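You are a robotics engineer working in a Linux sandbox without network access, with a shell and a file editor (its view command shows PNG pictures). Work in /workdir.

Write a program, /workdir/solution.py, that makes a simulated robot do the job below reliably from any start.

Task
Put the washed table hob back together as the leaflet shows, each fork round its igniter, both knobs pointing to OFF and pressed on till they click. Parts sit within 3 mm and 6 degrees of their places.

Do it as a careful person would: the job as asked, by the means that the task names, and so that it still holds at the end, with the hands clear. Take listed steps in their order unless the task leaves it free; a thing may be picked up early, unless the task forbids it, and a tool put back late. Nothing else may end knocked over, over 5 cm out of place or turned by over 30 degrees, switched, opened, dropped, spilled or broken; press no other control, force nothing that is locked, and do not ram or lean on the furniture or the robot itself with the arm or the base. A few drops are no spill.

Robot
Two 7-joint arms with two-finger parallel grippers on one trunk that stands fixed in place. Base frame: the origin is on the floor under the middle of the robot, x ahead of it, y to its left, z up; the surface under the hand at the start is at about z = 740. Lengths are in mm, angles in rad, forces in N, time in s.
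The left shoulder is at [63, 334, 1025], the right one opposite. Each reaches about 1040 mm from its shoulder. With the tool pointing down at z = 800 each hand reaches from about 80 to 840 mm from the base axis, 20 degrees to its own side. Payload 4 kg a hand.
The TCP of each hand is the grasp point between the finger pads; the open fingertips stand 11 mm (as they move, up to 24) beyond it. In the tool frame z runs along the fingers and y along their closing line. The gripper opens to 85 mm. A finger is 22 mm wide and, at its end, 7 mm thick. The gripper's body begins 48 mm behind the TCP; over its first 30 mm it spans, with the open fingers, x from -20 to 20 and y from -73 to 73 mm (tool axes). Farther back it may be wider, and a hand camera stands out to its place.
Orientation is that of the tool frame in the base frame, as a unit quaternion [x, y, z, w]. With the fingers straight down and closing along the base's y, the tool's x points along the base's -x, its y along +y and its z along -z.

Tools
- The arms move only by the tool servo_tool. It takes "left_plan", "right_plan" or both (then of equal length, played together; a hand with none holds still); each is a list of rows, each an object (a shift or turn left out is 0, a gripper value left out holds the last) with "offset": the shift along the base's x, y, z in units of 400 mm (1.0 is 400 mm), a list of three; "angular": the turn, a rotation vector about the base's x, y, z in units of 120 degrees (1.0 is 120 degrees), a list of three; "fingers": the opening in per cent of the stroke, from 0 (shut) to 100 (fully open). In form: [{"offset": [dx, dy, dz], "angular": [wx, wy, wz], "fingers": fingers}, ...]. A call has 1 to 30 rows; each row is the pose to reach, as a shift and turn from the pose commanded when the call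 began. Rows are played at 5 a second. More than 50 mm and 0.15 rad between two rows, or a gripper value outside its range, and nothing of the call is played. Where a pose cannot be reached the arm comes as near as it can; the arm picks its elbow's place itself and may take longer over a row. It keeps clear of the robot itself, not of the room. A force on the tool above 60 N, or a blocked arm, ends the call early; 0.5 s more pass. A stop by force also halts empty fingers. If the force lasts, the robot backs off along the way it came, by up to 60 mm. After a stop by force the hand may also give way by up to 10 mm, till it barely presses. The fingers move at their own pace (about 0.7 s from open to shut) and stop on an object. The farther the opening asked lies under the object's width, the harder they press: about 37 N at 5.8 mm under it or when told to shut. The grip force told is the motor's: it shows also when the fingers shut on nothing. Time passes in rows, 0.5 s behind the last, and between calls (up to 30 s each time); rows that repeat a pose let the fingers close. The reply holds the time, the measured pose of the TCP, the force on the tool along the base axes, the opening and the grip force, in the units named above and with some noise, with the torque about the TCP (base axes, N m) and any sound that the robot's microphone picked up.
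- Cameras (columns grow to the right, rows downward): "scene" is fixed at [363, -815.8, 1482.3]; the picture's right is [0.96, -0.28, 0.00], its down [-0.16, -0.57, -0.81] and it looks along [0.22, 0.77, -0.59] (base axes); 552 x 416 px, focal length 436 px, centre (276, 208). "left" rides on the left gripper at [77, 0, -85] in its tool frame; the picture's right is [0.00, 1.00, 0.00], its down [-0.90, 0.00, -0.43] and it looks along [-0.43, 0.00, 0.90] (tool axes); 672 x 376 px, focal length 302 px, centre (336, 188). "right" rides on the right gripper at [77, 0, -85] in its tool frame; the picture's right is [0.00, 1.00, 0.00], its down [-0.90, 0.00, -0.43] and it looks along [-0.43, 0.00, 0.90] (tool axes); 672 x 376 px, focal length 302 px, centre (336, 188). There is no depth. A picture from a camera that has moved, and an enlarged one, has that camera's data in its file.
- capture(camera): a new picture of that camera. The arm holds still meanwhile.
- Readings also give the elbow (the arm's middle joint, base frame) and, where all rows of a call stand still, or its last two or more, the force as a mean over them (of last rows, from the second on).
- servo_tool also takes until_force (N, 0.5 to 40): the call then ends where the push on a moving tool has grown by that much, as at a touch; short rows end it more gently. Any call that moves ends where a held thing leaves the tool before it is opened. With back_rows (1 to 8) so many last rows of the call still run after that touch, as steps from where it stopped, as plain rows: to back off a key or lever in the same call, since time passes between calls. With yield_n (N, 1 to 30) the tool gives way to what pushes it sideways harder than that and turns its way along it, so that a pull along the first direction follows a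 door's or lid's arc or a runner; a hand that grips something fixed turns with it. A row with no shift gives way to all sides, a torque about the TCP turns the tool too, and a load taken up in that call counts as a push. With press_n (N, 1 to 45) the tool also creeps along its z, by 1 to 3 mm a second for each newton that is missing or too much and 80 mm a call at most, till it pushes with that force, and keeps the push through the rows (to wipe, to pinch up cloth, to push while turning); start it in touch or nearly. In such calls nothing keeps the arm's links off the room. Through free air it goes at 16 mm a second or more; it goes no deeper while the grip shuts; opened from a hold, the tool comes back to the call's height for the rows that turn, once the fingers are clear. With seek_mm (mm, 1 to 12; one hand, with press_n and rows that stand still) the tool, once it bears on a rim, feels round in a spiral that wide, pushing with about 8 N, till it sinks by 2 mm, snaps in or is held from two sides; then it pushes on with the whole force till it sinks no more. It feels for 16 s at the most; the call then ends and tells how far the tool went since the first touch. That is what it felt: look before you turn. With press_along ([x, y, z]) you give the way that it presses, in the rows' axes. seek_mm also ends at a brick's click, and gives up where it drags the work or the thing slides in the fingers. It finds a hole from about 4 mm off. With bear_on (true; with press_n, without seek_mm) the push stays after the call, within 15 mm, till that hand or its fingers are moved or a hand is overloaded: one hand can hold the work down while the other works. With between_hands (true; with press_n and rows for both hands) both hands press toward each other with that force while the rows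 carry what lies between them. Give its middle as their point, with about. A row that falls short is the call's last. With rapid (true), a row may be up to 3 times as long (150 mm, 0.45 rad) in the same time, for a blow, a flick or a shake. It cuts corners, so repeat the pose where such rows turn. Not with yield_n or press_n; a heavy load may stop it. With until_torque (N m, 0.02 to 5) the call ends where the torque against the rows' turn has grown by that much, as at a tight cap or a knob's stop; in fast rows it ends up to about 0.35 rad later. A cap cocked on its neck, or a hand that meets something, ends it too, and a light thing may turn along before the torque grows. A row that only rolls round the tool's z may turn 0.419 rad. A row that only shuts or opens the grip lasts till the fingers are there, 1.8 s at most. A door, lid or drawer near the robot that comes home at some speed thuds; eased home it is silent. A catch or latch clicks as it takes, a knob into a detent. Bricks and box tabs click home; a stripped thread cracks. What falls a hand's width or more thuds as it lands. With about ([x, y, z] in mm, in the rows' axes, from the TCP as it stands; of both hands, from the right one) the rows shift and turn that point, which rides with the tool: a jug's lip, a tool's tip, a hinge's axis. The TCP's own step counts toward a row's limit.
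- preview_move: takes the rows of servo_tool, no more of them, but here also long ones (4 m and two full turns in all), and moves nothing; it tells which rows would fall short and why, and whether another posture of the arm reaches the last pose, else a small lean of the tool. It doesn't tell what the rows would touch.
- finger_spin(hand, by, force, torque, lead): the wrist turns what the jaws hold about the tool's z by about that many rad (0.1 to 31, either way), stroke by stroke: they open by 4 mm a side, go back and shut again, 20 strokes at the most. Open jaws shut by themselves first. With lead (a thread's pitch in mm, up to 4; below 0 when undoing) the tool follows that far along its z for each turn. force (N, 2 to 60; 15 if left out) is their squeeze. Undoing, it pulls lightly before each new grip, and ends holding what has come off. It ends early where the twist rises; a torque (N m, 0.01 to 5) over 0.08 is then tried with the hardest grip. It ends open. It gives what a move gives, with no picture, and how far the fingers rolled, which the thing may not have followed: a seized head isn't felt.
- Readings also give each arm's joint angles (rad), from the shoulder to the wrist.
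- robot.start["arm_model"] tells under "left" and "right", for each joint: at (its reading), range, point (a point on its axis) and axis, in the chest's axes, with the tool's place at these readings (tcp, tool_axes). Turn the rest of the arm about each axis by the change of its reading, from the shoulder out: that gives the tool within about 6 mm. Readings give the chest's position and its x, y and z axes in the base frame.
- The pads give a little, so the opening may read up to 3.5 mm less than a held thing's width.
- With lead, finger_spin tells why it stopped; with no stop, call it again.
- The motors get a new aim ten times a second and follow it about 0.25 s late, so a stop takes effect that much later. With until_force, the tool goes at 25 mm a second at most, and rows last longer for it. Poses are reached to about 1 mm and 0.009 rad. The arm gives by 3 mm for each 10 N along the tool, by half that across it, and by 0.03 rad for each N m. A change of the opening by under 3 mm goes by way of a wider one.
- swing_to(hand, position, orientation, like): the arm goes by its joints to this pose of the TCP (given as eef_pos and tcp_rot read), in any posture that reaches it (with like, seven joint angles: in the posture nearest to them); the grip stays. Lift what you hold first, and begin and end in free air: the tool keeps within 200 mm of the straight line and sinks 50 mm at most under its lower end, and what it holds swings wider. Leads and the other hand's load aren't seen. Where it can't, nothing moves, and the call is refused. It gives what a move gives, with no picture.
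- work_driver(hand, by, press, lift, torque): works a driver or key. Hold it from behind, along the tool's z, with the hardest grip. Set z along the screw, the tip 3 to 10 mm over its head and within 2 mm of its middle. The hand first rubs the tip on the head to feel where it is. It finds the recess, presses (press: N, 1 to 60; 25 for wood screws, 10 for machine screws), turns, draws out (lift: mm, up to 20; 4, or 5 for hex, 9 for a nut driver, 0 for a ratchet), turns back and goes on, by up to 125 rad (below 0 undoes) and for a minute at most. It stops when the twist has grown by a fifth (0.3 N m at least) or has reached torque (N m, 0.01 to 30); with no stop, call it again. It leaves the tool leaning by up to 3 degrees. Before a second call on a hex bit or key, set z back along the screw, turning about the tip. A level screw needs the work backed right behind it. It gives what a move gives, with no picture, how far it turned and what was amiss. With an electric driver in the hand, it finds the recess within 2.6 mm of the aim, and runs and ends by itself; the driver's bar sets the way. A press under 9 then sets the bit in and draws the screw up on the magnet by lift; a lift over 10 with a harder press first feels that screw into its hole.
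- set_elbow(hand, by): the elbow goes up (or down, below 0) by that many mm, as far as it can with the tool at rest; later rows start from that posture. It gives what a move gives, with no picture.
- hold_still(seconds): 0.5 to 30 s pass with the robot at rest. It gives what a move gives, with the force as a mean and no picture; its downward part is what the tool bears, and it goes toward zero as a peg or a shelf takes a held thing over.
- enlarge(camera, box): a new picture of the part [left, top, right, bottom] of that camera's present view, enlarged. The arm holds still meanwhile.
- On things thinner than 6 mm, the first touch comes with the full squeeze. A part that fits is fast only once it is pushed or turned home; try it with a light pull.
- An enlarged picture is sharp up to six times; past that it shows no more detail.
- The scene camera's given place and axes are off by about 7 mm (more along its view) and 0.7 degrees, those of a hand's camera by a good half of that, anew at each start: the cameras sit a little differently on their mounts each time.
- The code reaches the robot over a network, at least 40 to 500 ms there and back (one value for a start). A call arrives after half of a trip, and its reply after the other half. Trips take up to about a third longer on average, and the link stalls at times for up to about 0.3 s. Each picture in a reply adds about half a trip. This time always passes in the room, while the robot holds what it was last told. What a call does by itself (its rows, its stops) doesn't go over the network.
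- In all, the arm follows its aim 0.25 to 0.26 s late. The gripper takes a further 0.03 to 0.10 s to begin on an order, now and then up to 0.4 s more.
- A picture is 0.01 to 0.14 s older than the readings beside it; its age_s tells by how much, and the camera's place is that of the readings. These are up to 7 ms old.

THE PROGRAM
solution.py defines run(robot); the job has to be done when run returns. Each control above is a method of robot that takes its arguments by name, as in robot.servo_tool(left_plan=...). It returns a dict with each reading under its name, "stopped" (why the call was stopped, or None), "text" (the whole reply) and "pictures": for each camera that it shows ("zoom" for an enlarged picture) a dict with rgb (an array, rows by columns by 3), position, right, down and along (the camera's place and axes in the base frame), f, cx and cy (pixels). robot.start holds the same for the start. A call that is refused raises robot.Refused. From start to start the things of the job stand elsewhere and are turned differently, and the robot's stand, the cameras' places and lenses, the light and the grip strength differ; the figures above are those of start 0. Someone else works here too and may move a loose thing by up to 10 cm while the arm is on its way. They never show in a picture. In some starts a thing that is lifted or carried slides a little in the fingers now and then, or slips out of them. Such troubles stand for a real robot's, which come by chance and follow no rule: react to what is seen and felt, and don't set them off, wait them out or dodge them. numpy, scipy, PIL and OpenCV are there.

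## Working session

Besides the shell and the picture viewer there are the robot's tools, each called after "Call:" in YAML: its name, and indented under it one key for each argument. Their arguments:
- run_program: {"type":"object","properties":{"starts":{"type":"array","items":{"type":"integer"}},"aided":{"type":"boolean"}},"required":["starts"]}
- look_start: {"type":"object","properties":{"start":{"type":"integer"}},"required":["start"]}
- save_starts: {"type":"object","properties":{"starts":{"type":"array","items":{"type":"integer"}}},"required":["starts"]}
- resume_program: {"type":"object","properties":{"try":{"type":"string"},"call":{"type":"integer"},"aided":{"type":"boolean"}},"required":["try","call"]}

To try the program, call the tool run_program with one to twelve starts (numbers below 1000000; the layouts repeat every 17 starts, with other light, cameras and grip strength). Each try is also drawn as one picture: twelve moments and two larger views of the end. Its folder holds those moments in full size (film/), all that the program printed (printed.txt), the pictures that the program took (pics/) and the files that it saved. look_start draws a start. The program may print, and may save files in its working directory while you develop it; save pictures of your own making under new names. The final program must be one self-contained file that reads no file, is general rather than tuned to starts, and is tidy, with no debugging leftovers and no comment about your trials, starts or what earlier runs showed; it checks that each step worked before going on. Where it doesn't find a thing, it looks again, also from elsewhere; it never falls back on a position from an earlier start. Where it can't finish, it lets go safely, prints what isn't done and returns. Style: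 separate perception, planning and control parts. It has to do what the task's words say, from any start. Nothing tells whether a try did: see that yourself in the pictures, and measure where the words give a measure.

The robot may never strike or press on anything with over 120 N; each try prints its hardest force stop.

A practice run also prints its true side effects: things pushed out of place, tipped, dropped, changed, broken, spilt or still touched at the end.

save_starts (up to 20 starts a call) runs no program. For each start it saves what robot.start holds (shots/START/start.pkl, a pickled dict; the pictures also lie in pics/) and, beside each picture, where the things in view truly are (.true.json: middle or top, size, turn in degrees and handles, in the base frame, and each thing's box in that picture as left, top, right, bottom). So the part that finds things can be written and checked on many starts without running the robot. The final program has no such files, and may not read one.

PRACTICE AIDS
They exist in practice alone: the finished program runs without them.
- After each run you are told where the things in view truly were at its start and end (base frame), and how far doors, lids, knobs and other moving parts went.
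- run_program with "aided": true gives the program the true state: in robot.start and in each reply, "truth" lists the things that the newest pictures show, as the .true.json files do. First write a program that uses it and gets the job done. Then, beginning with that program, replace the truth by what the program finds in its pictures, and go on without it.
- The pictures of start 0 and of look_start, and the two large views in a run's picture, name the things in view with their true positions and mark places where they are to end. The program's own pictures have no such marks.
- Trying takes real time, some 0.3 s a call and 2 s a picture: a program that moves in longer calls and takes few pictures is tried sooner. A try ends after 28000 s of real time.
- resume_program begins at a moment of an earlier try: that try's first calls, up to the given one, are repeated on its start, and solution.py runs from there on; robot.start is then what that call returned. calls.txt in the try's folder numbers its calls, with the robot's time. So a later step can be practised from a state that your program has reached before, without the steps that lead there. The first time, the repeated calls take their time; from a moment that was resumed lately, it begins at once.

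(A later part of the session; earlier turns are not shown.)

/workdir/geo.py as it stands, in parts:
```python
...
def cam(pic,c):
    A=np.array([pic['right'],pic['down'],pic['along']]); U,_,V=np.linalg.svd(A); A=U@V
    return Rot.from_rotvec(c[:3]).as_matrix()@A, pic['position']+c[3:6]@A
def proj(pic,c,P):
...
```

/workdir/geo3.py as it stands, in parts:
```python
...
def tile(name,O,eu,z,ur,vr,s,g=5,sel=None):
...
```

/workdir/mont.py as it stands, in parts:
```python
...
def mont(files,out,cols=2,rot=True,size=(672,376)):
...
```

View /workdir/v/z.png

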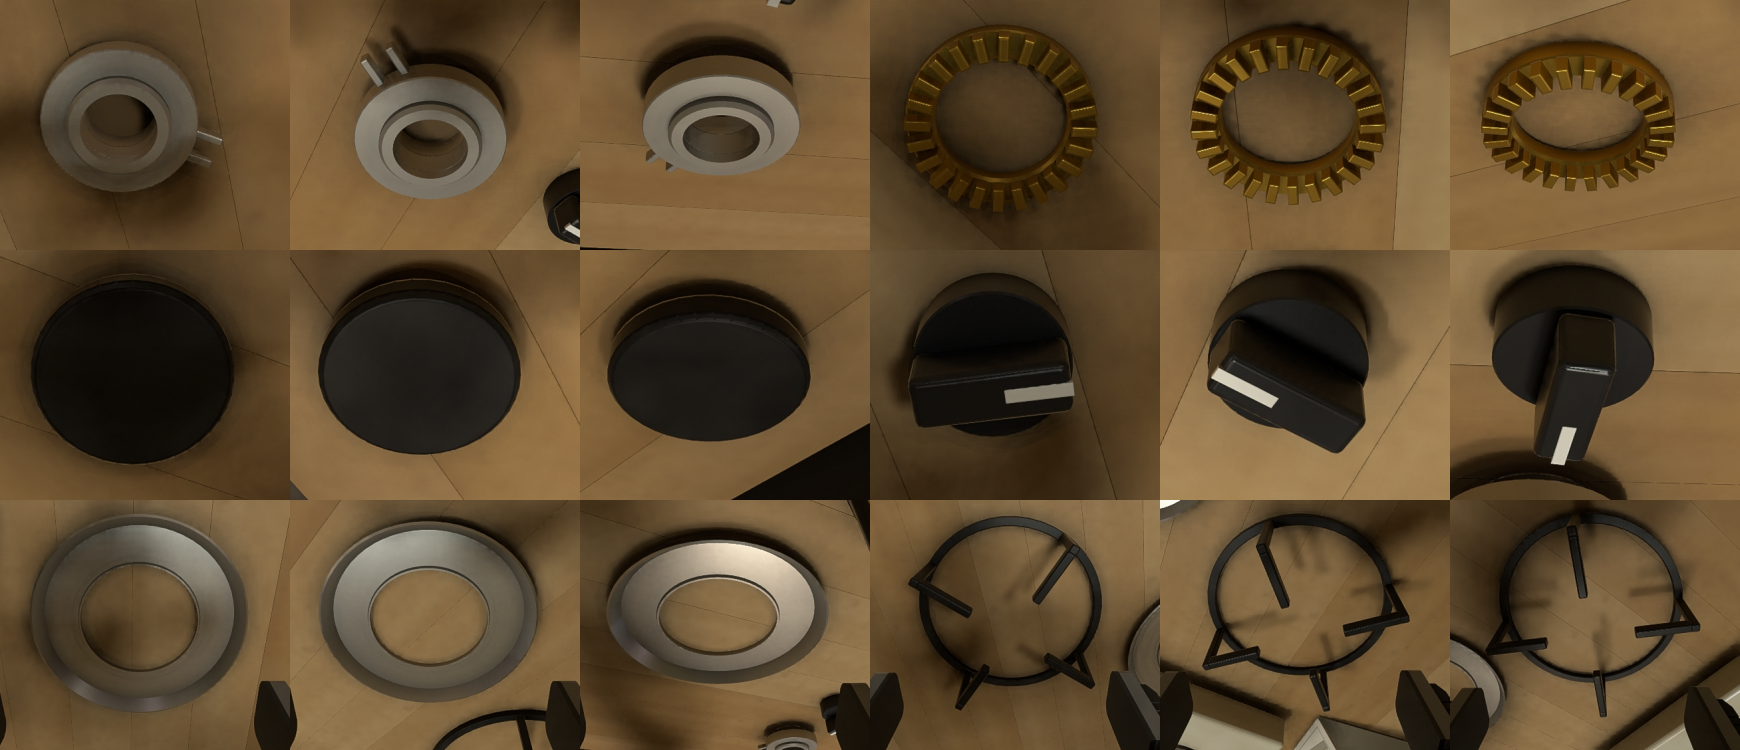

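```bash
mkdir -p /workdir/src; cd /workdir; cat > src/a_head.py <<'E'
"""Puts the washed table hob back together in the order of its leaflet.

Lengths are in mm and angles in degrees. A pose is a 4x4 matrix in the base frame.
"""
import itertools
from dataclasses import dataclass, field

import cv2
import numpy as np
from scipy import ndimage
from scipy.optimize import least_squares
from scipy.spatial.transform import Rotation

TABLE_Z = 740.0


# ======================================================================================
# Geometry
# ======================================================================================

def pose(position=(0, 0, 0), yaw=0.0, rotation=None):
    matrix = np.eye(4)
    matrix[:3, :3] = Rotation.from_euler('z', yaw, degrees=True).as_matrix() if rotation is None else rotation
    matrix[:3, 3] = position
    return matrix


def inverse(matrix):
    return pose(-matrix[:3, 3] @ matrix[:3, :3], rotation=matrix[:3, :3].T)


def transform(matrix, points):
    return np.asarray(points, float) @ matrix[:3, :3].T + matrix[:3, 3]


def nudged(matrix, step, axes=np.eye(3)):
    """The pose shifted by step[:3] and turned about its origin by step[3:], both in the given axes."""
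    turn = Rotation.from_rotvec(axes @ step[3:], degrees=True).as_matrix()
    return pose(matrix[:3, 3] + axes @ step[:3], rotation=turn @ matrix[:3, :3])


def wrap(angle, period=360.0):
    return (angle + period / 2) % period - period / 2


def heading(matrix):
    return np.degrees(np.arctan2(matrix[1, 0], matrix[0, 0]))


def tilt(matrix):
    return np.degrees(np.arccos(np.clip(matrix[2, 2], -1, 1)))


def apart(first, second):
    """The level distance between two poses."""
    return np.linalg.norm(first[:2, 3] - second[:2, 3])


def direction(angle):
    return np.array([np.cos(np.radians(angle)), np.sin(np.radians(angle)), 0.0])


E
cat > src/b_models.py <<'E'
# ======================================================================================
# What the things look like. A thing's origin is the middle of its underside, and its x axis
# points along its fork, stripe or prong. The hob's points from the spindles to the burners.
# ======================================================================================

def circle(radius, z, x=0.0, y=0.0):
    """Edge samples: rows of position, tangent and a flag that is 1 on round edges."""
    angle = np.linspace(0, 2 * np.pi, int(np.clip(2 * radius, 12, 90)), endpoint=False)
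    cos, sin, one = np.cos(angle), np.sin(angle), np.ones_like(angle)
    return np.c_[x + radius * cos, y + radius * sin, z * one, -sin, cos, 0 * one, one]


def line(start, end, count, yaw=0.0):
    start, end = transform(pose(yaw=yaw), [start, end])
    tangent = (end - start) / np.linalg.norm(end - start)
    share = (np.arange(count)[:, None] + 0.5) / count
    return np.c_[start + share * (end - start), np.tile(tangent, (count, 1)), np.zeros(count)]


def rails(x0, x1, offsets, z, count, yaw=0.0):
    """Pairs of edges along x, at these offsets to either side."""
    return [line((x0, side * y, z), (x1, side * y, z), count, yaw) for y in offsets for side in (-1, 1)]


def tube(inner, outer, z0, z1, x=0.0, y=0.0):
    return 'tube', pose((x, y, 0)), (inner, outer, z0, z1)


def block(x0, x1, y0, y1, z0, z1, yaw=0.0):
    return 'block', pose(yaw=yaw), (x0, x1, y0, y1, z0, z1)


@dataclass(eq=False)
class Shape:
    name: str
    kind: str
    radius: float           # of the round body
    height: float
    period: float           # the turn after which the outline repeats, 0 for a round one
    marks: tuple            # (radii, height) of the circles by which it is first spotted
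    solids: list
    edges: np.ndarray

    def __post_init__(self):
        self.edges = np.vstack(self.edges)


def pan_shape():
    return Shape('drip pan', 'pan', 77.5, 10, 0, ((43.2, 77.5), 5),
                 [tube(43.2, 70, 0, 2), tube(74, 77.5, 5, 9.5)],
                 [circle(43.2, 2), circle(70, 2), circle(77.5, 9.5)])


def head_shape(size, radius):
    boss, bore = radius - 9.5, radius - 15
    fork = [block(radius - 1, 40, y, y + 2.5, 10, 14) for y in (-6.5, 4)]
    return Shape(size + ' burner head', 'head', radius, 23, 360, ((radius, bore), 20),
                 [tube(bore, boss, 0, 21.5), tube(bore, boss - 1.5, 21.5, 23), tube(bore, radius, 9, 19)] + fork,
                 [circle(radius, 19), circle(bore, 23), circle(boss, 19), circle(boss - 1.5, 23)]
                 + rails(radius + 1, 40, (4, 6.5), 14, 7))


def ring_shape(size, radius):
    inner = radius - 8.8
    return Shape(size + ' flame ring', 'ring', radius, 11, 0, ((radius, inner), 4),
                 [tube(inner, radius, 0, 5)],
                 [circle(radius, 0), circle(radius, 5), circle(inner, 0), circle(inner, 5)])


def cover_shape(size, radius):
    return Shape(size + ' flame cover', 'cover', radius, 14, 0, ((radius,), 10),
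                 [tube(0, radius - 9.5, 0, 6), tube(0, radius, 6, 12.5), tube(0, radius - 1.5, 12.5, 14)],
                 [circle(radius, 12.5), circle(radius, 6)])


def support_shape():
    solids, edges = [tube(80, 87, 0, 5)], [circle(80, 5), circle(87, 5), circle(80, 0), circle(87, 0)]
    for yaw in range(0, 360, 90):
        solids += [block(36, 86, -3, 3, 52, 60, yaw), block(80, 86, -3, 3, 0, 60, yaw)]
        edges += rails(37, 85, (3,), 60, 8, yaw) + rails(37, 79, (3,), 52, 7, yaw)
    return Shape('pan support', 'support', 87, 60, 90, ((80, 87), 4), solids, edges)


def knob_shape():
    return Shape('hob knob', 'knob', 18, 28, 360, ((18,), 8),
                 [tube(0, 18, 0, 12.5), block(-17.5, 17.5, -5.5, 5.5, 12.5, 28)],
                 [circle(18, 12.5), circle(18, 0)] + rails(-16, 16, (5.5,), 28, 12) + rails(4, 17, (1.75,), 28, 10)
                 + [line((x, -4.5, 28), (x, 4.5, 28), 4) for x in (-17.5, 17.5)] + [line((3, -1.5, 28), (3, 1.5, 28), 2)])


HOB_TOP = 50.0
BURNER_Y = {'large': 102.0, 'small': -102.0}
BURNER_RADIUS = {'large': 29.0, 'small': 23.0}
IGNITER_X = -35.0
SPINDLE_X, SPINDLE_Y = -120.0, 40.0


def hob_shape():
    solids = [block(-150, 95, -200, 200, 0, HOB_TOP)]
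    edges = rails(-140, 85, (200,), HOB_TOP, 20) + [line((x, -190, HOB_TOP), (x, 190, HOB_TOP), 30) for x in (-150, 95)]
    for size, y in BURNER_Y.items():
        inner, outer = BURNER_RADIUS[size] - 8.5, BURNER_RADIUS[size] - 3.6
        solids += [tube(0, 41, HOB_TOP, 54, y=y), tube(inner, outer, 54, 66, y=y), tube(0, 2.5, 54, 80, IGNITER_X, y)]
        edges += [circle(41, HOB_TOP, y=y), circle(41, 54, y=y), circle(inner, 66, y=y), circle(outer, 66, y=y)]
    for y in (-SPINDLE_Y, SPINDLE_Y):
        solids.append(tube(0, 3, HOB_TOP, 64, SPINDLE_X, y))
        edges += [circle(3, HOB_TOP, SPINDLE_X, y), circle(3, 64, SPINDLE_X, y)]
    return Shape('table hob', 'hob', 250, 80, 360, ((41,), 53), solids, edges)


HOB, PAN, SUPPORT, KNOB = hob_shape(), pan_shape(), support_shape(), knob_shape()
HEADS = {size: head_shape(size, radius) for size, radius in BURNER_RADIUS.items()}
RINGS = {size: ring_shape(size, radius) for size, radius in BURNER_RADIUS.items()}
COVERS = {size: cover_shape(size, radius + 1) for size, radius in BURNER_RADIUS.items()}
PART_SHAPES = [PAN, *HEADS.values(), *RINGS.values(), *COVERS.values(), SUPPORT, KNOB]


def fingertip_reach(width):
    """How far the fingertips stand beyond the TCP at this opening."""
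    return np.interp(width, [0, 20, 34, 46, 58, 70, 85], [24.1, 24, 23.2, 21.6, 19.3, 16, 11])


E
cat > src/c_perception.py <<'E'
# ======================================================================================
# Perception: edge models fitted to the pictures of the hand cameras
# ======================================================================================

def camera_pose(picture):
    left, _, right = np.linalg.svd(np.array([picture['right'], picture['down'], picture['along']]).T)
    return pose(picture['position'], rotation=left @ right)


def edge_field(rgb, blur):
    """Per pixel a complex number: twice the direction across the edge, of size 1 on a clear edge."""
    image = np.log(cv2.GaussianBlur(rgb, (0, 0), blur) + 25)
    dx, dy = (cv2.Sobel(image, cv2.CV_32F, *order, scale=1 / 8) for order in ((1, 0), (0, 1)))
    xx, yy, xy = (dx * dx).sum(2), (dy * dy).sum(2), (dx * dy).sum(2)
    return (xx - yy + 2j * xy) / (xx + yy + 0.05 ** 2)


def sample(image, pixels):
    """The image's values at pixel positions, given as an array of two or three axes."""
    grid = np.float32(pixels - 0.5).reshape(-1, pixels.shape[-2], 2)
    values = cv2.remap(image, grid, None, cv2.INTER_LINEAR, borderMode=cv2.BORDER_REPLICATE)
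    return values.reshape(pixels.shape[:-1] + image.shape[2:])


def hidden_by(shape, place, points, eye):
    """Which of the points the shape hides from the eye."""
    hidden = np.zeros(len(points), bool)
    for kind, frame, size in shape.solids:
        local = inverse(place @ frame)
        start = transform(local, points)
        ray = transform(local, eye) - start
        ray = ray / np.linalg.norm(ray, axis=1, keepdims=True) + 1e-9
        bounds = np.reshape(size[2:] if kind == 'tube' else size, (-1, 2)) + (0.15, -0.15)
        axes = slice(3 - len(bounds), 3)
        cuts = (bounds.T[:, None] - start[:, axes]) / ray[:, axes]
        enter, leave = np.maximum(cuts.min(0).max(1), 0), cuts.max(0).min(1)
        hit = enter < leave
        if kind == 'tube':
            nearest = np.clip(-(start * ray)[:, :2].sum(1) / (ray[:, :2] ** 2).sum(1), enter, leave)
            radii = [np.hypot(*(start + along[:, None] * ray)[:, :2].T) for along in (nearest, enter, leave)]
            hit &= (radii[0] < size[1] - 0.15) & (np.maximum(radii[1], radii[2]) > size[0] + 0.15)
        hidden |= hit
    return hidden


class View:
    """A picture of a hand camera. `correction` is the camera's true pose in its stated frame."""

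    def __init__(self, picture, tool, width, correction):
        self.stated, self.tool, self.width = camera_pose(picture), tool, width
        self.focal, self.centre = picture['f'], np.array([picture['cx'], picture['cy']])
        self.rgb = np.float32(picture['rgb'])
        self.smooth = cv2.GaussianBlur(self.rgb, (0, 0), 0.7)
        self.field = edge_field(self.rgb, 1.0)
        self.correct(correction)

    def correct(self, correction):
        self.camera = self.stated @ correction
        self.eye, self.from_base = self.camera[:3, 3], inverse(self.camera)
        self.open = np.zeros(self.rgb.shape[:2], np.uint8)
        self.open[2:-2, 2:-2] = 1
        for outline in self.finger_outlines():
            cv2.fillConvexPoly(self.open, cv2.convexHull(np.int32(self.project(transform(self.tool, outline)))), 0)

    def finger_outlines(self):
        tip, gap = fingertip_reach(self.width), self.width / 2
        sections = [(tip + 1, 12, gap - 1, gap + 8.5), (tip - 38, 12.5, gap - 1, gap + 17),
                    (tip - 52, 15, gap - 5, gap + 26), (-55, 21, 3, 58 + gap / 3)]
        for side, pair in itertools.product((-1, 1), zip(sections, sections[1:])):
            yield [(x, side * y, z) for z, half, *span in pair for x in (-half, half) for y in span]

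    def project(self, points):
        local = transform(self.from_base, points)
        return self.centre + self.focal * local[..., :2] / np.maximum(local[..., 2:], 1.0)

    def on_level(self, pixel, z):
        """The point at height z that a pixel shows."""
        ray = self.camera[:3, :3] @ np.r_[(pixel - self.centre) / self.focal, 1]
        return self.eye + ray * (z - self.eye[2]) / ray[2]

    def shows(self, pixels):
        """Which pixels lie in the picture and beside the fingers."""
        rows, columns = self.open.shape
        return self.open[np.int32(np.clip(pixels[..., 1], 0, rows - 1)), np.int32(np.clip(pixels[..., 0], 0, columns - 1))] > 0

    def colours(self, points):
        pixels = self.project(points)
        return sample(self.smooth, pixels)[self.shows(pixels)]

    def outline(self, shape, place, others=(), edges=None):
        """The shape's edge points in view, their pixels and normals, and their share of its unhidden points."""
        edges = shape.edges if edges is None else edges
        points = transform(place, edges[:, :3])
        facing = ~hidden_by(shape, place, points, self.eye)
        pixels = self.project(points)
        keep = facing & self.shows(pixels)
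        for other, other_place in others:
            keep &= ~hidden_by(other, other_place, points, self.eye)
        along = self.project(points + 0.1 * edges[:, 3:6] @ place[:3, :3].T) - pixels
        normals = along[:, ::-1] * (1, -1) / (np.linalg.norm(along, axis=1, keepdims=True) + 1e-9)
        return points[keep], pixels[keep], normals[keep], keep.sum() / max(facing.sum(), 1)

    def agreement(self, pixels, normals):
        """How well the picture's edges run along the given ones, from -1 to 1 for each."""
        rows, columns = self.open.shape
        found = self.field[np.int32(np.clip(pixels[..., 1], 0, rows - 1)), np.int32(np.clip(pixels[..., 0], 0, columns - 1))]
        return (found * (normals[:, 0] - 1j * normals[:, 1]) ** 2).real * self.shows(pixels)

    def nearest_edges(self, pixels, normals, reach):
        """For each pixel, the distance along its normal to the best edge nearby, and that edge's weight."""
        steps = np.arange(-reach - 1, reach + 1.01, 0.5)
        profile = sample(self.smooth, pixels[:, None] + steps[:, None] * normals[:, None])
        slope = np.linalg.norm(profile[:, 2:] - profile[:, :-2], axis=2)
        before, middle, after = slope[:, :-2], slope[:, 1:-1], slope[:, 2:]
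        merit = np.sqrt(middle) * ((middle >= before) & (middle > after)) * np.exp(-(steps[2:-2] / reach) ** 2)
        best = np.arange(len(pixels)), merit.argmax(1)
        bend = np.minimum(before[best] - 2 * middle[best] + after[best], -1e-6)
        distance = steps[2:-2][best[1]] + 0.5 * np.clip((before[best] - after[best]) / (2 * bend), -1, 1)
        weight = np.maximum(self.agreement(pixels + distance[:, None] * normals, normals), 0) * (merit[best] > 0)
        return distance, weight


@dataclass(eq=False)
class Sighting:
    shape: Shape
    place: np.ndarray
    score: float            # the share of the outline in view that the picture confirms
    cover: float            # the share of the outline that is in view
    view: View


LYING = (30, 30, 0, 0, 0, 20)


def refine(view, shape, place, freedom=LYING, axes=np.eye(3), others=(), reaches=(3, 2.5, 2, 1.5, 1.5)):
    """Pulls the shape's edges onto the picture's. `freedom` is how far each of the six motions may plausibly go."""
    scale = np.array(freedom, float) * ((1, 1, 1) + (np.pi / 180,) * 3)
    moved = np.zeros(6)
    for reach in (*reaches, None):
        points, pixels, normals, cover = view.outline(shape, place, others)
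        if len(points) < 12:
            return Sighting(shape, place, 0.0, cover, view)
        distance, weight = view.nearest_edges(pixels, normals, reach or 1.5)
        if reach is None:
            return Sighting(shape, place, np.mean(weight * np.exp(-distance ** 2 / 2)), cover, view)
        motions = [np.broadcast_to(axis, points.shape) for axis in axes.T]
        motions += [np.cross(axis, points - place[:3, 3]) for axis in axes.T]
        slopes = np.array([((view.project(points + 1e-3 * m) - pixels) * normals).sum(1) for m in motions]).T * 1e3 * scale
        step = np.zeros(6)
        for spread in (reach, reach / 2, reach / 3):
            weighted = slopes.T * weight / (1 + ((distance - slopes @ step) / spread) ** 2) ** 2
            step = np.linalg.solve(weighted @ slopes + np.eye(6), weighted @ distance - moved)
        moved += step
        place = nudged(place, step * freedom, axes)


def slide(view, shape, place, reach, others=(), edges=None):
    """Shifts the shape across the view, by up to `reach` mm, to where its edges agree best."""
    points, pixels, normals, _ = view.outline(shape, place, others, edges)
    if len(points) < 12:
        return 0.0, place
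    middle = points.mean(0)
    pixel_size = transform(view.from_base, middle)[2] / view.focal
    span = int(reach / pixel_size) + 1
    shifts = np.mgrid[-span:span + 1, -span:span + 1].reshape(2, -1).T
    thin = slice(None, None, 1 + len(points) // 150)
    merit = view.agreement(pixels[thin] + shifts[:, None], normals[thin]).mean(1)
    shift = view.on_level(view.project(middle) + shifts[merit.argmax()], middle[2]) - middle
    return merit.max(), pose(shift) @ place


def swivel(view, shape, place, others=(), span=None):
    """Turns the shape about its axis to where its straight edges agree best."""
    straight = shape.edges[shape.edges[:, 6] == 0]
    span = shape.period if span is None else span
    turns = [place @ pose(yaw=yaw) for yaw in np.arange(-span / 2, span / 2, 3.0)]
    merits = [view.agreement(*view.outline(shape, turn, others, straight)[1:3]).sum() for turn in turns]
    return turns[int(np.argmax(merits))]


def fit_lying(view, shape, place, reach, others=(), turned=True):
    """Fits a level thing whose height is known. With `turned`, its heading is searched for too."""
    if turned and shape.period:
        place = slide(view, shape, place, reach, others, shape.edges[shape.edges[:, 6] == 1])[1]
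        place, reach = swivel(view, shape, place, others), 2
    return refine(view, shape, slide(view, shape, place, reach, others)[1], others=others)
E
cat > build.sh <<'E'
cd /workdir; cat src/[a-z]_*.py > sol.py
E
sh build.sh
cat > tv.py <<'E'
from sol import *
import pickle,mont
MOUNT=pose((76.83,0,-85.10),rotation=np.array([[0,1,0],[-0.9027,0,-0.4303],[-0.4303,0,0.9027]]).T)
SH={s.name:s for s in PART_SHAPES+[HOB]}
def mk(pic,w=85,corr=np.eye(4)): return View(pic,camera_pose(pic)@inverse(MOUNT),w,corr)
def tplace(t):
    s=SH[t['name']]; c=np.array(t['centre'],float); c[2]=t['foot_top_z'][0]; y=t['yaw']
    if s.kind=='head': c+=direction(y+90)*(40-s.radius)/2; y-=90
    if s.kind=='knob': y+=90
    if s.kind=='support': y+=45
    if s.kind=='hob': y+=90; c+=17.7*direction(y)
    return s,pose(c,y)
def draw(view,fits,k=2,crop=None,mask=True,others=()):
    im=cv2.resize(np.uint8(view.rgb[...,::-1]),None,fx=k,fy=k,interpolation=cv2.INTER_CUBIC)
    if mask:
        cs,_=cv2.findContours(view.open,cv2.RETR_LIST,cv2.CHAIN_APPROX_SIMPLE)
        cv2.polylines(im,[c*k for c in cs],True,(255,0,255),1)
    allp=[]
    for s,p in fits:
        px=view.outline(s,p,others)[1]; allp+=list(px)
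        for q in px: cv2.circle(im,(int((q[0]*k-.5)*16),int((q[1]*k-.5)*16)),12,(0,255,0),-1,cv2.LINE_AA,4)
    if crop and allp:
        a=np.array(allp); lo=np.maximum(a.min(0)-crop,0)*k; hi=(a.max(0)+crop)*k
        im=im[int(lo[1]):int(hi[1]),int(lo[0]):int(hi[0])]
    return im
E
cat > t1.py <<'E'
from tv import *
import time
D,T=pickle.load(open('data/geo6.pkl','rb'))
c=np.load('data/c6.npy'); corr=pose(c[3:6],rotation=Rotation.from_rotvec(c[:3]).as_matrix().T)
T=list(T.values()) if isinstance(T,dict) else T
ims=[]
for n in ['large burner head','large flame ring','large flame cover','hob knob','drip pan','pan support']:
    for d in [d for d in D if d[0]==n][1:4]:
        v=mk(d[1],85,corr)
        s,p=min([tplace(t) for t in T if t['name']==n],key=lambda a:np.linalg.norm(v.project(a[1][:3,3])-(336,188)))
        f=refine(v,s,p,reaches=(8,6,4,3,3,2))
        print(n,(f.place-p)[:3,3].round(2),round(wrap(heading(f.place)-heading(p)),1),round(f.score,2))
        ims.append(draw(v,[(s,f.place)],2,10,False))
mont.mont(ims,'v/z.png',5,False,(380,330))
E
python t1.py
```

```text
large burner head [ 0.28 -0.61  0.  ] 0.4 0.65
large burner head [ 0.36 -0.95  0.  ] 0.1 0.72
large burner head [-0.33 -1.19  0.  ] -4.3 0.66
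large flame ring [ 0.02 -0.44  0.  ] 0.0 0.43
large flame ring [-0.11 -0.77  0.  ] 0.0 0.39
large flame ring [-0.2  -0.57  0.  ] -0.0 0.35
large flame cover [ 0.28 -0.58  0.  ] -0.0 0.72
large flame cover [ 0.17 -0.33  0.  ] -0.0 0.63
large flame cover [-0.28 -0.28  0.  ] 0.0 0.57
hob knob [ 0.59 -0.95  0.  ] -1.9 0.57
hob knob [ 0.87 -1.02  0.  ] 1.2 0.53
hob knob [ 0.7  -1.26  0.  ] 0.8 0.47
drip pan [ 0.01 -1.33  0.  ] -0.0 0.54
drip pan [ 0.95 -0.47  0.  ] -0.0 0.6
drip pan [ 0.64 -1.95  0.  ] -0.0 0.6
pan support [-0.05 -1.92  0.  ] 0.0 0.63
pan support [ 0.49 -0.22  0.  ] 0.2 0.66
pan support [ 1.32 -1.55  0.  ] 0.3 0.62
```

View /workdir/v/z.png

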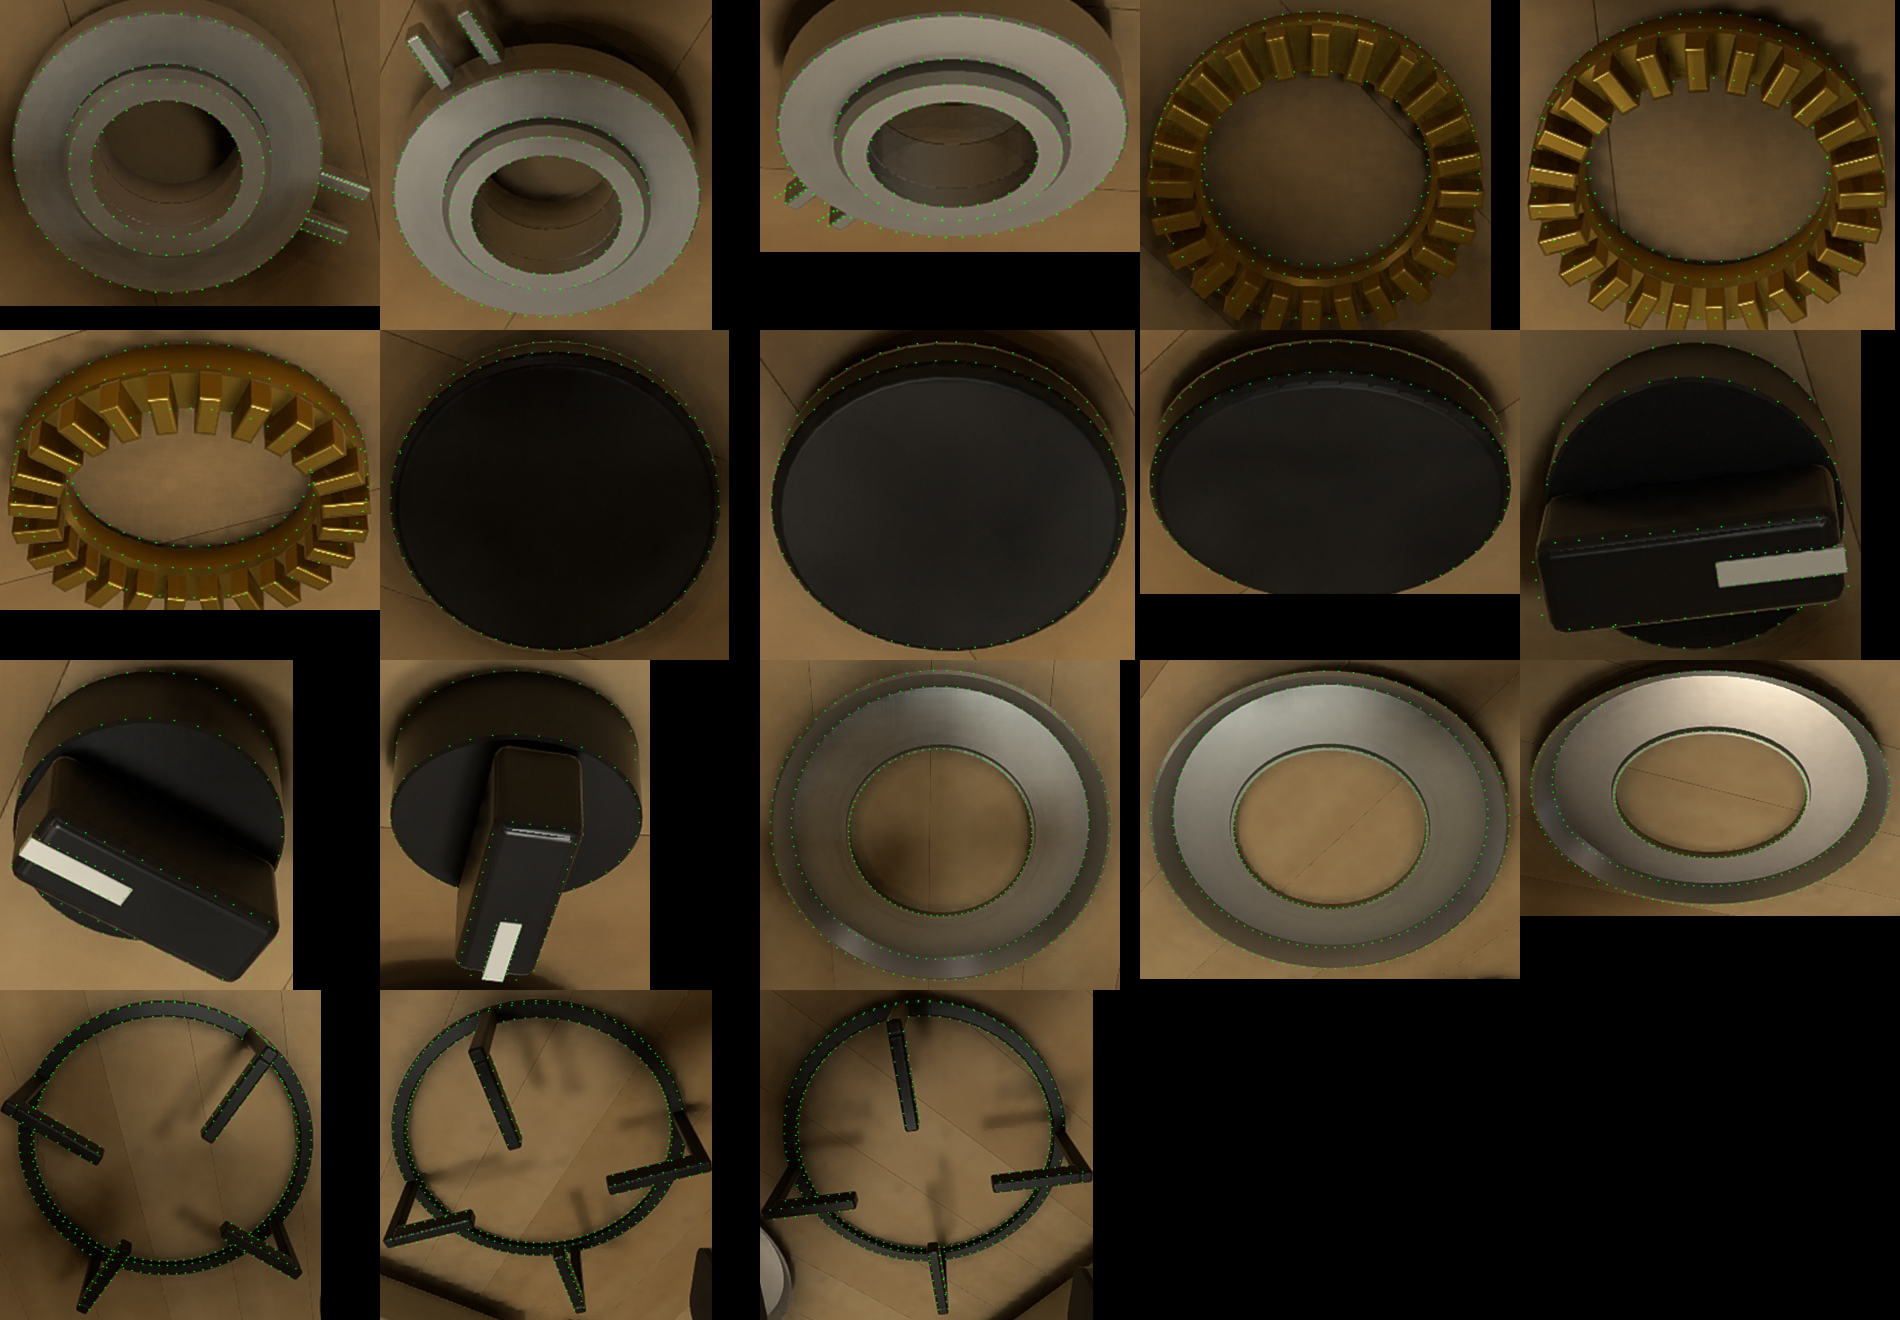

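```bash
cd /workdir; cat > t2.py <<'E'
from tv import *
D,T=pickle.load(open('data/geo6.pkl','rb'))
c=np.load('data/c6.npy'); corr=pose(c[3:6],rotation=Rotation.from_rotvec(c[:3]).as_matrix().T)
T=list(T.values()) if isinstance(T,dict) else T
ims=[]
for n in ['large flame ring','small flame ring']:
    for d in [d for d in D if d[0]==n][:3]:
        v=mk(d[1],85,corr)
        s,p=min([tplace(t) for t in T if t['name']==n],key=lambda a:np.linalg.norm(v.project(a[1][:3,3])-(336,188)))
        p=refine(v,s,p,reaches=(8,6,4,3,3,2)).place
        g=np.mgrid[-32:32:0.1,-32:32:0.1].transpose(1,2,0)
        P=np.concatenate([g,np.full(g.shape[:2]+(1,),11.)],2)
        im=np.uint8(np.clip(sample(v.rgb,v.project(transform(p,P)))*1.8,0,255))[...,::-1].copy()
        for r in (s.radius,s.radius-7.7): cv2.circle(im,(320,320),int(r*10),(0,255,0),1)
        ims.append(im)
        a=np.linspace(0,2*np.pi,720,endpoint=False); r=s.radius-4
        pr=sample(v.rgb,v.project(transform(p,np.c_[r*np.cos(a),r*np.sin(a),a*0+11]))).sum(1)
        print(n,np.argsort(-abs(np.fft.rfft(pr))[10:40])[:3]+10)
mont.mont(ims,'v/z.png',3,False,(640,640))
E
python t2.py
```

```text
large flame ring [25 22 23]
large flame ring [24 26 25]
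large flame ring [24 26 22]
small flame ring [36 18 35]
small flame ring [18 37 19]
small flame ring [18 17 20]
```

View /workdir/v/z.png

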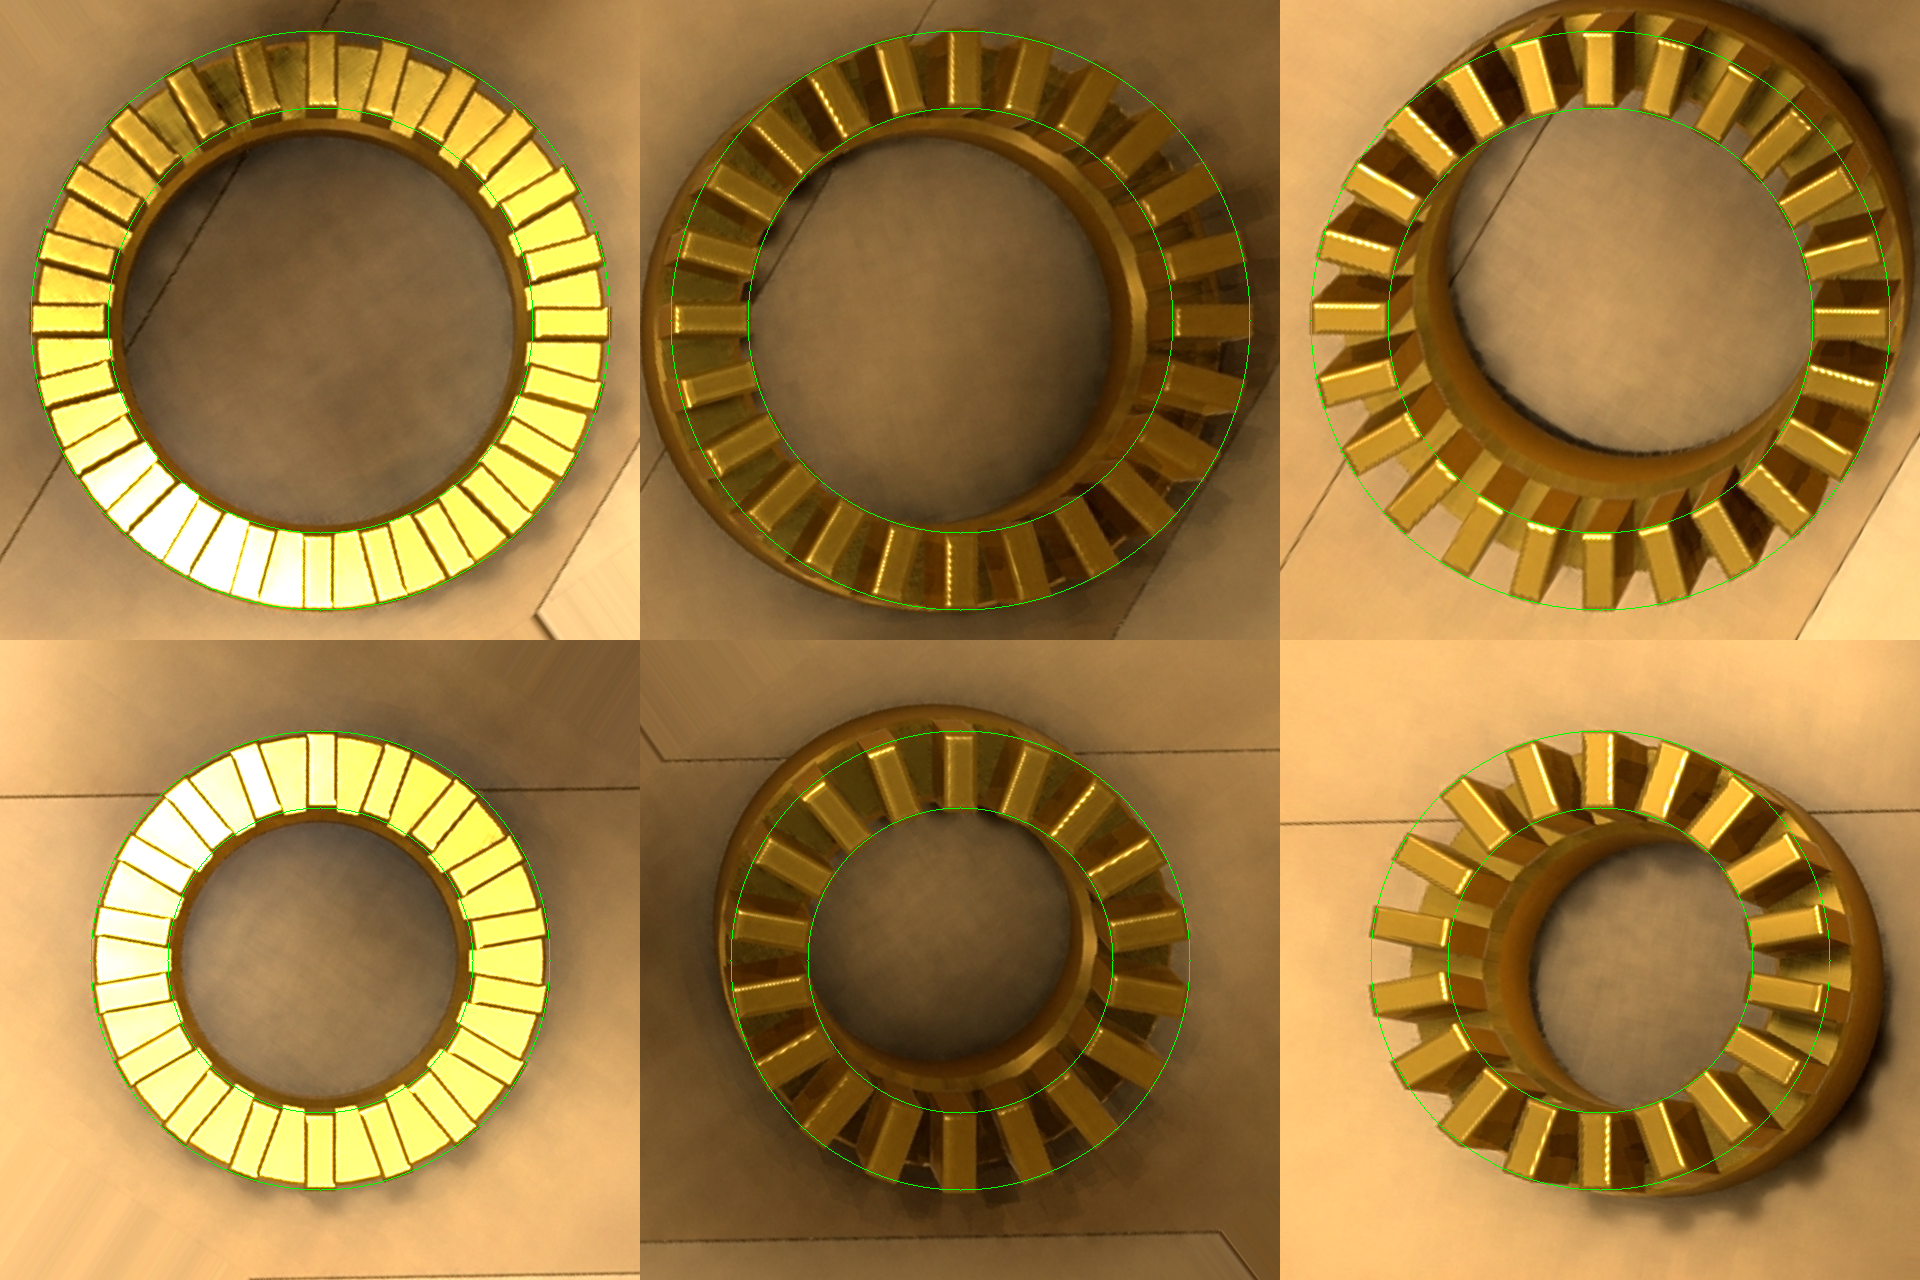

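```bash
cd /workdir; python - <<'E'
import re
s=open('src/b_models.py').read()
a=s.index('def ring_shape'); b=s.index('def cover_shape')
s=s[:a]+'''def ring_shape(size, radius):
    inner, teeth = radius - 8.8, int(radius) - 5
    edges = [circle(radius, 0), circle(inner, 0), circle(radius, 11), circle(inner + 1.3, 11)]
    for yaw in np.arange(teeth) * 360 / teeth:
        edges += rails(inner + 2, radius - 1, (1.5,), 11, 2, yaw)
    return Shape(size + ' flame ring', 'ring', radius, 11, 360 / teeth, ((radius, inner), 4),
                 [tube(inner, radius, 0, 4), tube(inner + 1.3, radius, 4, 11)], edges)


'''+s[b:]
open('src/b_models.py','w').write(s)
E
sh build.sh
cat > dims.py <<'E'
from tv import *
import scipy.sparse as sp
def groups(s):
    e=s.edges; n=np.c_[e[:,4],-e[:,3],0*e[:,0]]
    p=e[:,:3].copy()
    if s.kind=='hob':
        rd=e[:,6]==1
        sp_=rd&(e[:,0]<-100); b=rd&~sp_
        p[b,1]-=np.sign(p[b,1])*102; p[sp_,0]+=120; p[sp_,1]-=np.sign(p[sp_,1])*40
    d=(n*p).sum(1); n*=np.where(d<0,-1,1)[:,None]
    keys=[(int(a),round(abs(b),1),round(c,1)) for a,b,c in zip(e[:,6],d,e[:,2])]
    return keys,n
def joint(obs,places,corr,reaches=(3,2,2,2,1.5,1.5),dimsig=1.0,ncam=1,verbose=True):
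    """obs: (view,cam index,object key,shape); places: dict"""
    G={}; info={}
    for v,ci,k,s in obs:
        if s.name not in info:
            keys,n=groups(s)
            for kk in keys: G.setdefault((s.name,)+kk,len(G))
            info[s.name]=(np.array([G[(s.name,)+kk] for kk in keys]),n)
    dims=np.zeros((len(G),2)); O={k:i for i,k in enumerate(places)}
    N=6*len(corr)+3*len(O)+2*len(G); o0=6*len(corr); g0=o0+3*len(O)
    for reach in reaches:
        H=np.zeros((N,N)); b=np.zeros(N); ev=np.zeros((len(G),3))
        for v,ci,k,s in obs:
            v.correct(corr[ci]); X=places[k]; gi,n=info[s.name]
            P=transform(X,s.edges[:,:3]); keep=~hidden_by(s,X,P,v.eye)
            nw=n@X[:3,:3].T; P=P+nw*dims[gi,:1]+dims[gi,1:]*(0,0,1)
            px=v.project(P); keep&=v.shows(px)
            if keep.sum()<10: continue
            P,px,nw,g=P[keep],px[keep],nw[keep],gi[keep]
            al=v.project(P+0.1*s.edges[keep,3:6]@X[:3,:3].T)-px; nr=al[:,::-1]*(1,-1)/np.linalg.norm(al,axis=1,keepdims=True)
            zoom=v.focal/302
            d,w=v.nearest_edges(px,nr,reach*zoom**.5)
            np.add.at(ev,g,np.c_[w*np.exp(-d*d/2/zoom),w*0+1,w*0])
            w=w/(1+(d/(reach*zoom**.5/2))**2)**2/zoom
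            D=lambda m:((v.project(P+1e-3*m)-px)*nr).sum(1)*1e3
            J=np.zeros((len(P),N)); A=v.camera[:3,:3]
            for i in range(3):
                J[:,6*ci+i]=-D(A[:,i]); J[:,6*ci+3+i]=-D(np.cross(A[:,i],P-v.eye))*np.pi/180
            j=o0+3*O[k]; J[:,j]=D(np.eye(3)[0]); J[:,j+1]=D(np.eye(3)[1]); J[:,j+2]=D(np.cross((0,0,1),P-X[:3,3]))*np.pi/180 if s.period else 0
            J[np.arange(len(P)),g0+2*g]=D(nw); J[np.arange(len(P)),g0+2*g+1]=D(np.eye(3)[2])
            H+=J.T*w@J; b+=J.T*w@d
        pr=np.r_[np.full(g0,1e-2),np.full(N-g0,1/dimsig**2)]
        b[g0:]-=dims.ravel()/dimsig**2
        x=np.linalg.solve(H+np.diag(pr),b)
        for ci in range(len(corr)): corr[ci]=corr[ci]@nudged(np.eye(4),x[6*ci:6*ci+6])
        for k,i in O.items(): places[k]=nudged(places[k],np.r_[x[o0+3*i:o0+3*i+2],0,0,0,x[o0+3*i+2]])
        dims+=x[g0:].reshape(-1,2)
    if verbose:
        for k,i in G.items(): print(k,'-> r %.2f z %.2f'%(k[2]+dims[i,0],k[3]+dims[i,1]),'ev %.2f n %d'%(ev[i,0]/max(ev[i,1],1),ev[i,1]))
    for c in corr: print('cam',c[:3,3].round(2),Rotation.from_matrix(c[:3,:3]).as_rotvec(degrees=True).round(3))
    return places,corr
if __name__=='__main__':
    D,T=pickle.load(open('data/geo6.pkl','rb'))
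    c=np.load('data/c6.npy'); corr=pose(c[3:6],rotation=Rotation.from_rotvec(c[:3]).as_matrix().T)
    print(corr[:3,3],Rotation.from_matrix(corr[:3,:3]).as_rotvec(degrees=True))
    T=list(T.values()) if isinstance(T,dict) else T
    obs=[];places={};tr={}
    for d in D:
        n=d[0] if d[0] in SH else 'table hob'
        v=mk(d[1],85,corr)
        s,p=min([tplace(t) for t in T if t['name']==n],key=lambda a:np.linalg.norm(v.project(a[1][:3,3])-(336,188)))
        tr[n]=p
        if n not in places:
            if s.kind=='ring': p=swivel(v,s,p)
            places[n]=refine(v,s,p,reaches=(6,4,3,3,2)).place if s.kind!='hob' else p
        obs.append((v,0,n,s))
    places,corr=joint(obs,places,[corr],reaches=(4,3,3,2,2,2,1.5,1.5),dimsig=0.5)
    for n in places: print(n,(places[n]-tr[n])[:2,3].round(2),round(wrap(heading(places[n])-heading(tr[n])),1))
E
python dims.py
```

```text
[ 3.93673519  4.0801852  -4.41802768] [0.49624623 0.24399916 0.62741815]
('table hob', 0, np.float64(200.0), np.float64(50.0)) -> r 198.73 z 48.29 ev 0.81 n 154
('table hob', 0, np.float64(150.0), np.float64(50.0)) -> r 150.96 z 49.01 ev 0.63 n 188
('table hob', 0, np.float64(95.0), np.float64(50.0)) -> r 95.23 z 48.71 ev 0.78 n 158
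('table hob', 1, np.float64(41.0), np.float64(50.0)) -> r 40.88 z 50.38 ev 0.90 n 715
('table hob', 1, np.float64(41.0), np.float64(54.0)) -> r 40.89 z 54.25 ev 0.84 n 1694
('table hob', 1, np.float64(20.5), np.float64(66.0)) -> r 20.27 z 65.01 ev 0.86 n 410
('table hob', 1, np.float64(25.4), np.float64(66.0)) -> r 24.91 z 65.68 ev 0.88 n 500
('table hob', 1, np.float64(14.5), np.float64(66.0)) -> r 14.25 z 65.23 ev 0.86 n 290
('table hob', 1, np.float64(19.4), np.float64(66.0)) -> r 18.83 z 65.91 ev 0.87 n 380
('table hob', 1, np.float64(3.0), np.float64(50.0)) -> r 2.93 z 50.20 ev 0.84 n 143
('table hob', 1, np.float64(3.0), np.float64(64.0)) -> r 2.96 z 64.01 ev 0.68 n 240
('large burner head', 1, np.float64(29.0), np.float64(19.0)) -> r 28.54 z 19.20 ev 0.80 n 232
('large burner head', 1, np.float64(14.0), np.float64(23.0)) -> r 13.96 z 23.14 ev 0.87 n 112
('large burner head', 1, np.float64(19.5), np.float64(19.0)) -> r 19.45 z 19.27 ev 0.83 n 75
('large burner head', 1, np.float64(18.0), np.float64(23.0)) -> r 18.00 z 23.09 ev 0.65 n 144
('large burner head', 0, np.float64(4.0), np.float64(14.0)) -> r 3.97 z 13.95 ev 0.76 n 50
('large burner head', 0, np.float64(6.5), np.float64(14.0)) -> r 6.27 z 14.25 ev 0.77 n 51
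('small burner head', 1, np.float64(23.0), np.float64(19.0)) -> r 22.49 z 19.29 ev 0.61 n 184
('small burner head', 1, np.float64(8.0), np.float64(23.0)) -> r 7.93 z 23.29 ev 0.67 n 64
('small burner head', 1, np.float64(13.5), np.float64(19.0)) -> r 13.21 z 19.22 ev 0.72 n 53
('small burner head', 1, np.float64(12.0), np.float64(23.0)) -> r 11.95 z 23.27 ev 0.53 n 96
('small burner head', 0, np.float64(4.0), np.float64(14.0)) -> r 4.12 z 13.53 ev 0.38 n 54
('small burner head', 0, np.float64(6.5), np.float64(14.0)) -> r 6.13 z 14.32 ev 0.33 n 55
('large flame ring', 1, np.float64(29.0), np.float64(0.0)) -> r 28.71 z 0.17 ev 0.77 n 78
('large flame ring', 1, np.float64(20.2), np.float64(0.0)) -> r 20.49 z -0.20 ev 0.72 n 105
('large flame ring', 1, np.float64(29.0), np.float64(11.0)) -> r 28.40 z 11.39 ev 0.41 n 232
('large flame ring', 1, np.float64(21.5), np.float64(11.0)) -> r 21.27 z 11.24 ev 0.47 n 172
('large flame ring', 0, np.float64(1.5), np.float64(11.0)) -> r 1.43 z 11.27 ev 0.82 n 384
('small flame ring', 1, np.float64(23.0), np.float64(0.0)) -> r 22.68 z -0.05 ev 0.71 n 65
('small flame ring', 1, np.float64(14.2), np.float64(0.0)) -> r 14.37 z 0.22 ev 0.71 n 71
('small flame ring', 1, np.float64(23.0), np.float64(11.0)) -> r 22.34 z 11.64 ev 0.40 n 184
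('small flame ring', 1, np.float64(15.5), np.float64(11.0)) -> r 15.25 z 11.60 ev 0.48 n 124
('small flame ring', 0, np.float64(1.5), np.float64(11.0)) -> r 1.39 z 11.68 ev 0.85 n 288
('large flame cover', 1, np.float64(30.0), np.float64(12.5)) -> r 29.88 z 12.51 ev 0.86 n 228
('large flame cover', 1, np.float64(30.0), np.float64(6.0)) -> r 29.76 z 5.88 ev 0.80 n 80
('small flame cover', 1, np.float64(24.0), np.float64(12.5)) -> r 24.00 z 12.57 ev 0.83 n 184
('small flame cover', 1, np.float64(24.0), np.float64(6.0)) -> r 23.87 z 6.15 ev 0.86 n 69
('hob knob', 1, np.float64(18.0), np.float64(12.5)) -> r 17.83 z 12.68 ev 0.73 n 109
('hob knob', 1, np.float64(18.0), np.float64(0.0)) -> r 17.88 z 0.10 ev 0.67 n 53
('hob knob', 0, np.float64(5.5), np.float64(28.0)) -> r 5.42 z 27.94 ev 0.61 n 96
('hob knob', 0, np.float64(1.8), np.float64(28.0)) -> r 1.60 z 28.47 ev 0.77 n 80
('hob knob', 0, np.float64(17.5), np.float64(28.0)) -> r 16.79 z 27.85 ev 0.64 n 32
('hob knob', 0, np.float64(3.0), np.float64(28.0)) -> r 2.98 z 28.21 ev 0.81 n 8
('drip pan', 1, np.float64(43.2), np.float64(2.0)) -> r 43.09 z 2.90 ev 0.81 n 344
('drip pan', 1, np.float64(70.0), np.float64(2.0)) -> r 68.83 z 1.91 ev 0.83 n 342
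('drip pan', 1, np.float64(77.5), np.float64(9.5)) -> r 76.99 z 9.89 ev 0.71 n 360
('pan support', 1, np.float64(80.0), np.float64(5.0)) -> r 79.08 z 5.38 ev 0.54 n 333
('pan support', 1, np.float64(87.0), np.float64(5.0)) -> r 87.17 z 5.87 ev 0.85 n 318
('pan support', 1, np.float64(80.0), np.float64(0.0)) -> r 79.43 z 0.65 ev 0.90 n 266
('pan support', 1, np.float64(87.0), np.float64(0.0)) -> r 86.96 z -0.17 ev 0.77 n 77
('pan support', 0, np.float64(3.0), np.float64(60.0)) -> r 3.32 z 59.14 ev 0.78 n 256
('pan support', 0, np.float64(3.0), np.float64(52.0)) -> r 3.37 z 51.58 ev 0.84 n 112
cam [ 5.26  2.14 -2.  ] [-0.039 -0.147  0.416]
table hob [ 0.24 -0.49] 0.4
large burner head [ 0.21 -0.71] 0.2
small burner head [ 0.73 -0.7 ] 3.5
large flame ring [-0.1  -0.47] -0.5
small flame ring [ 0.45 -0.8 ] -0.0
large flame cover [ 0.29 -0.54] -0.0
small flame cover [ 0.2  -1.24] 0.0
hob knob [ 0.59 -0.84] 0.4
drip pan [ 0.37 -1.16] -0.0
pan support [ 0.64 -1.25] 0.3
```

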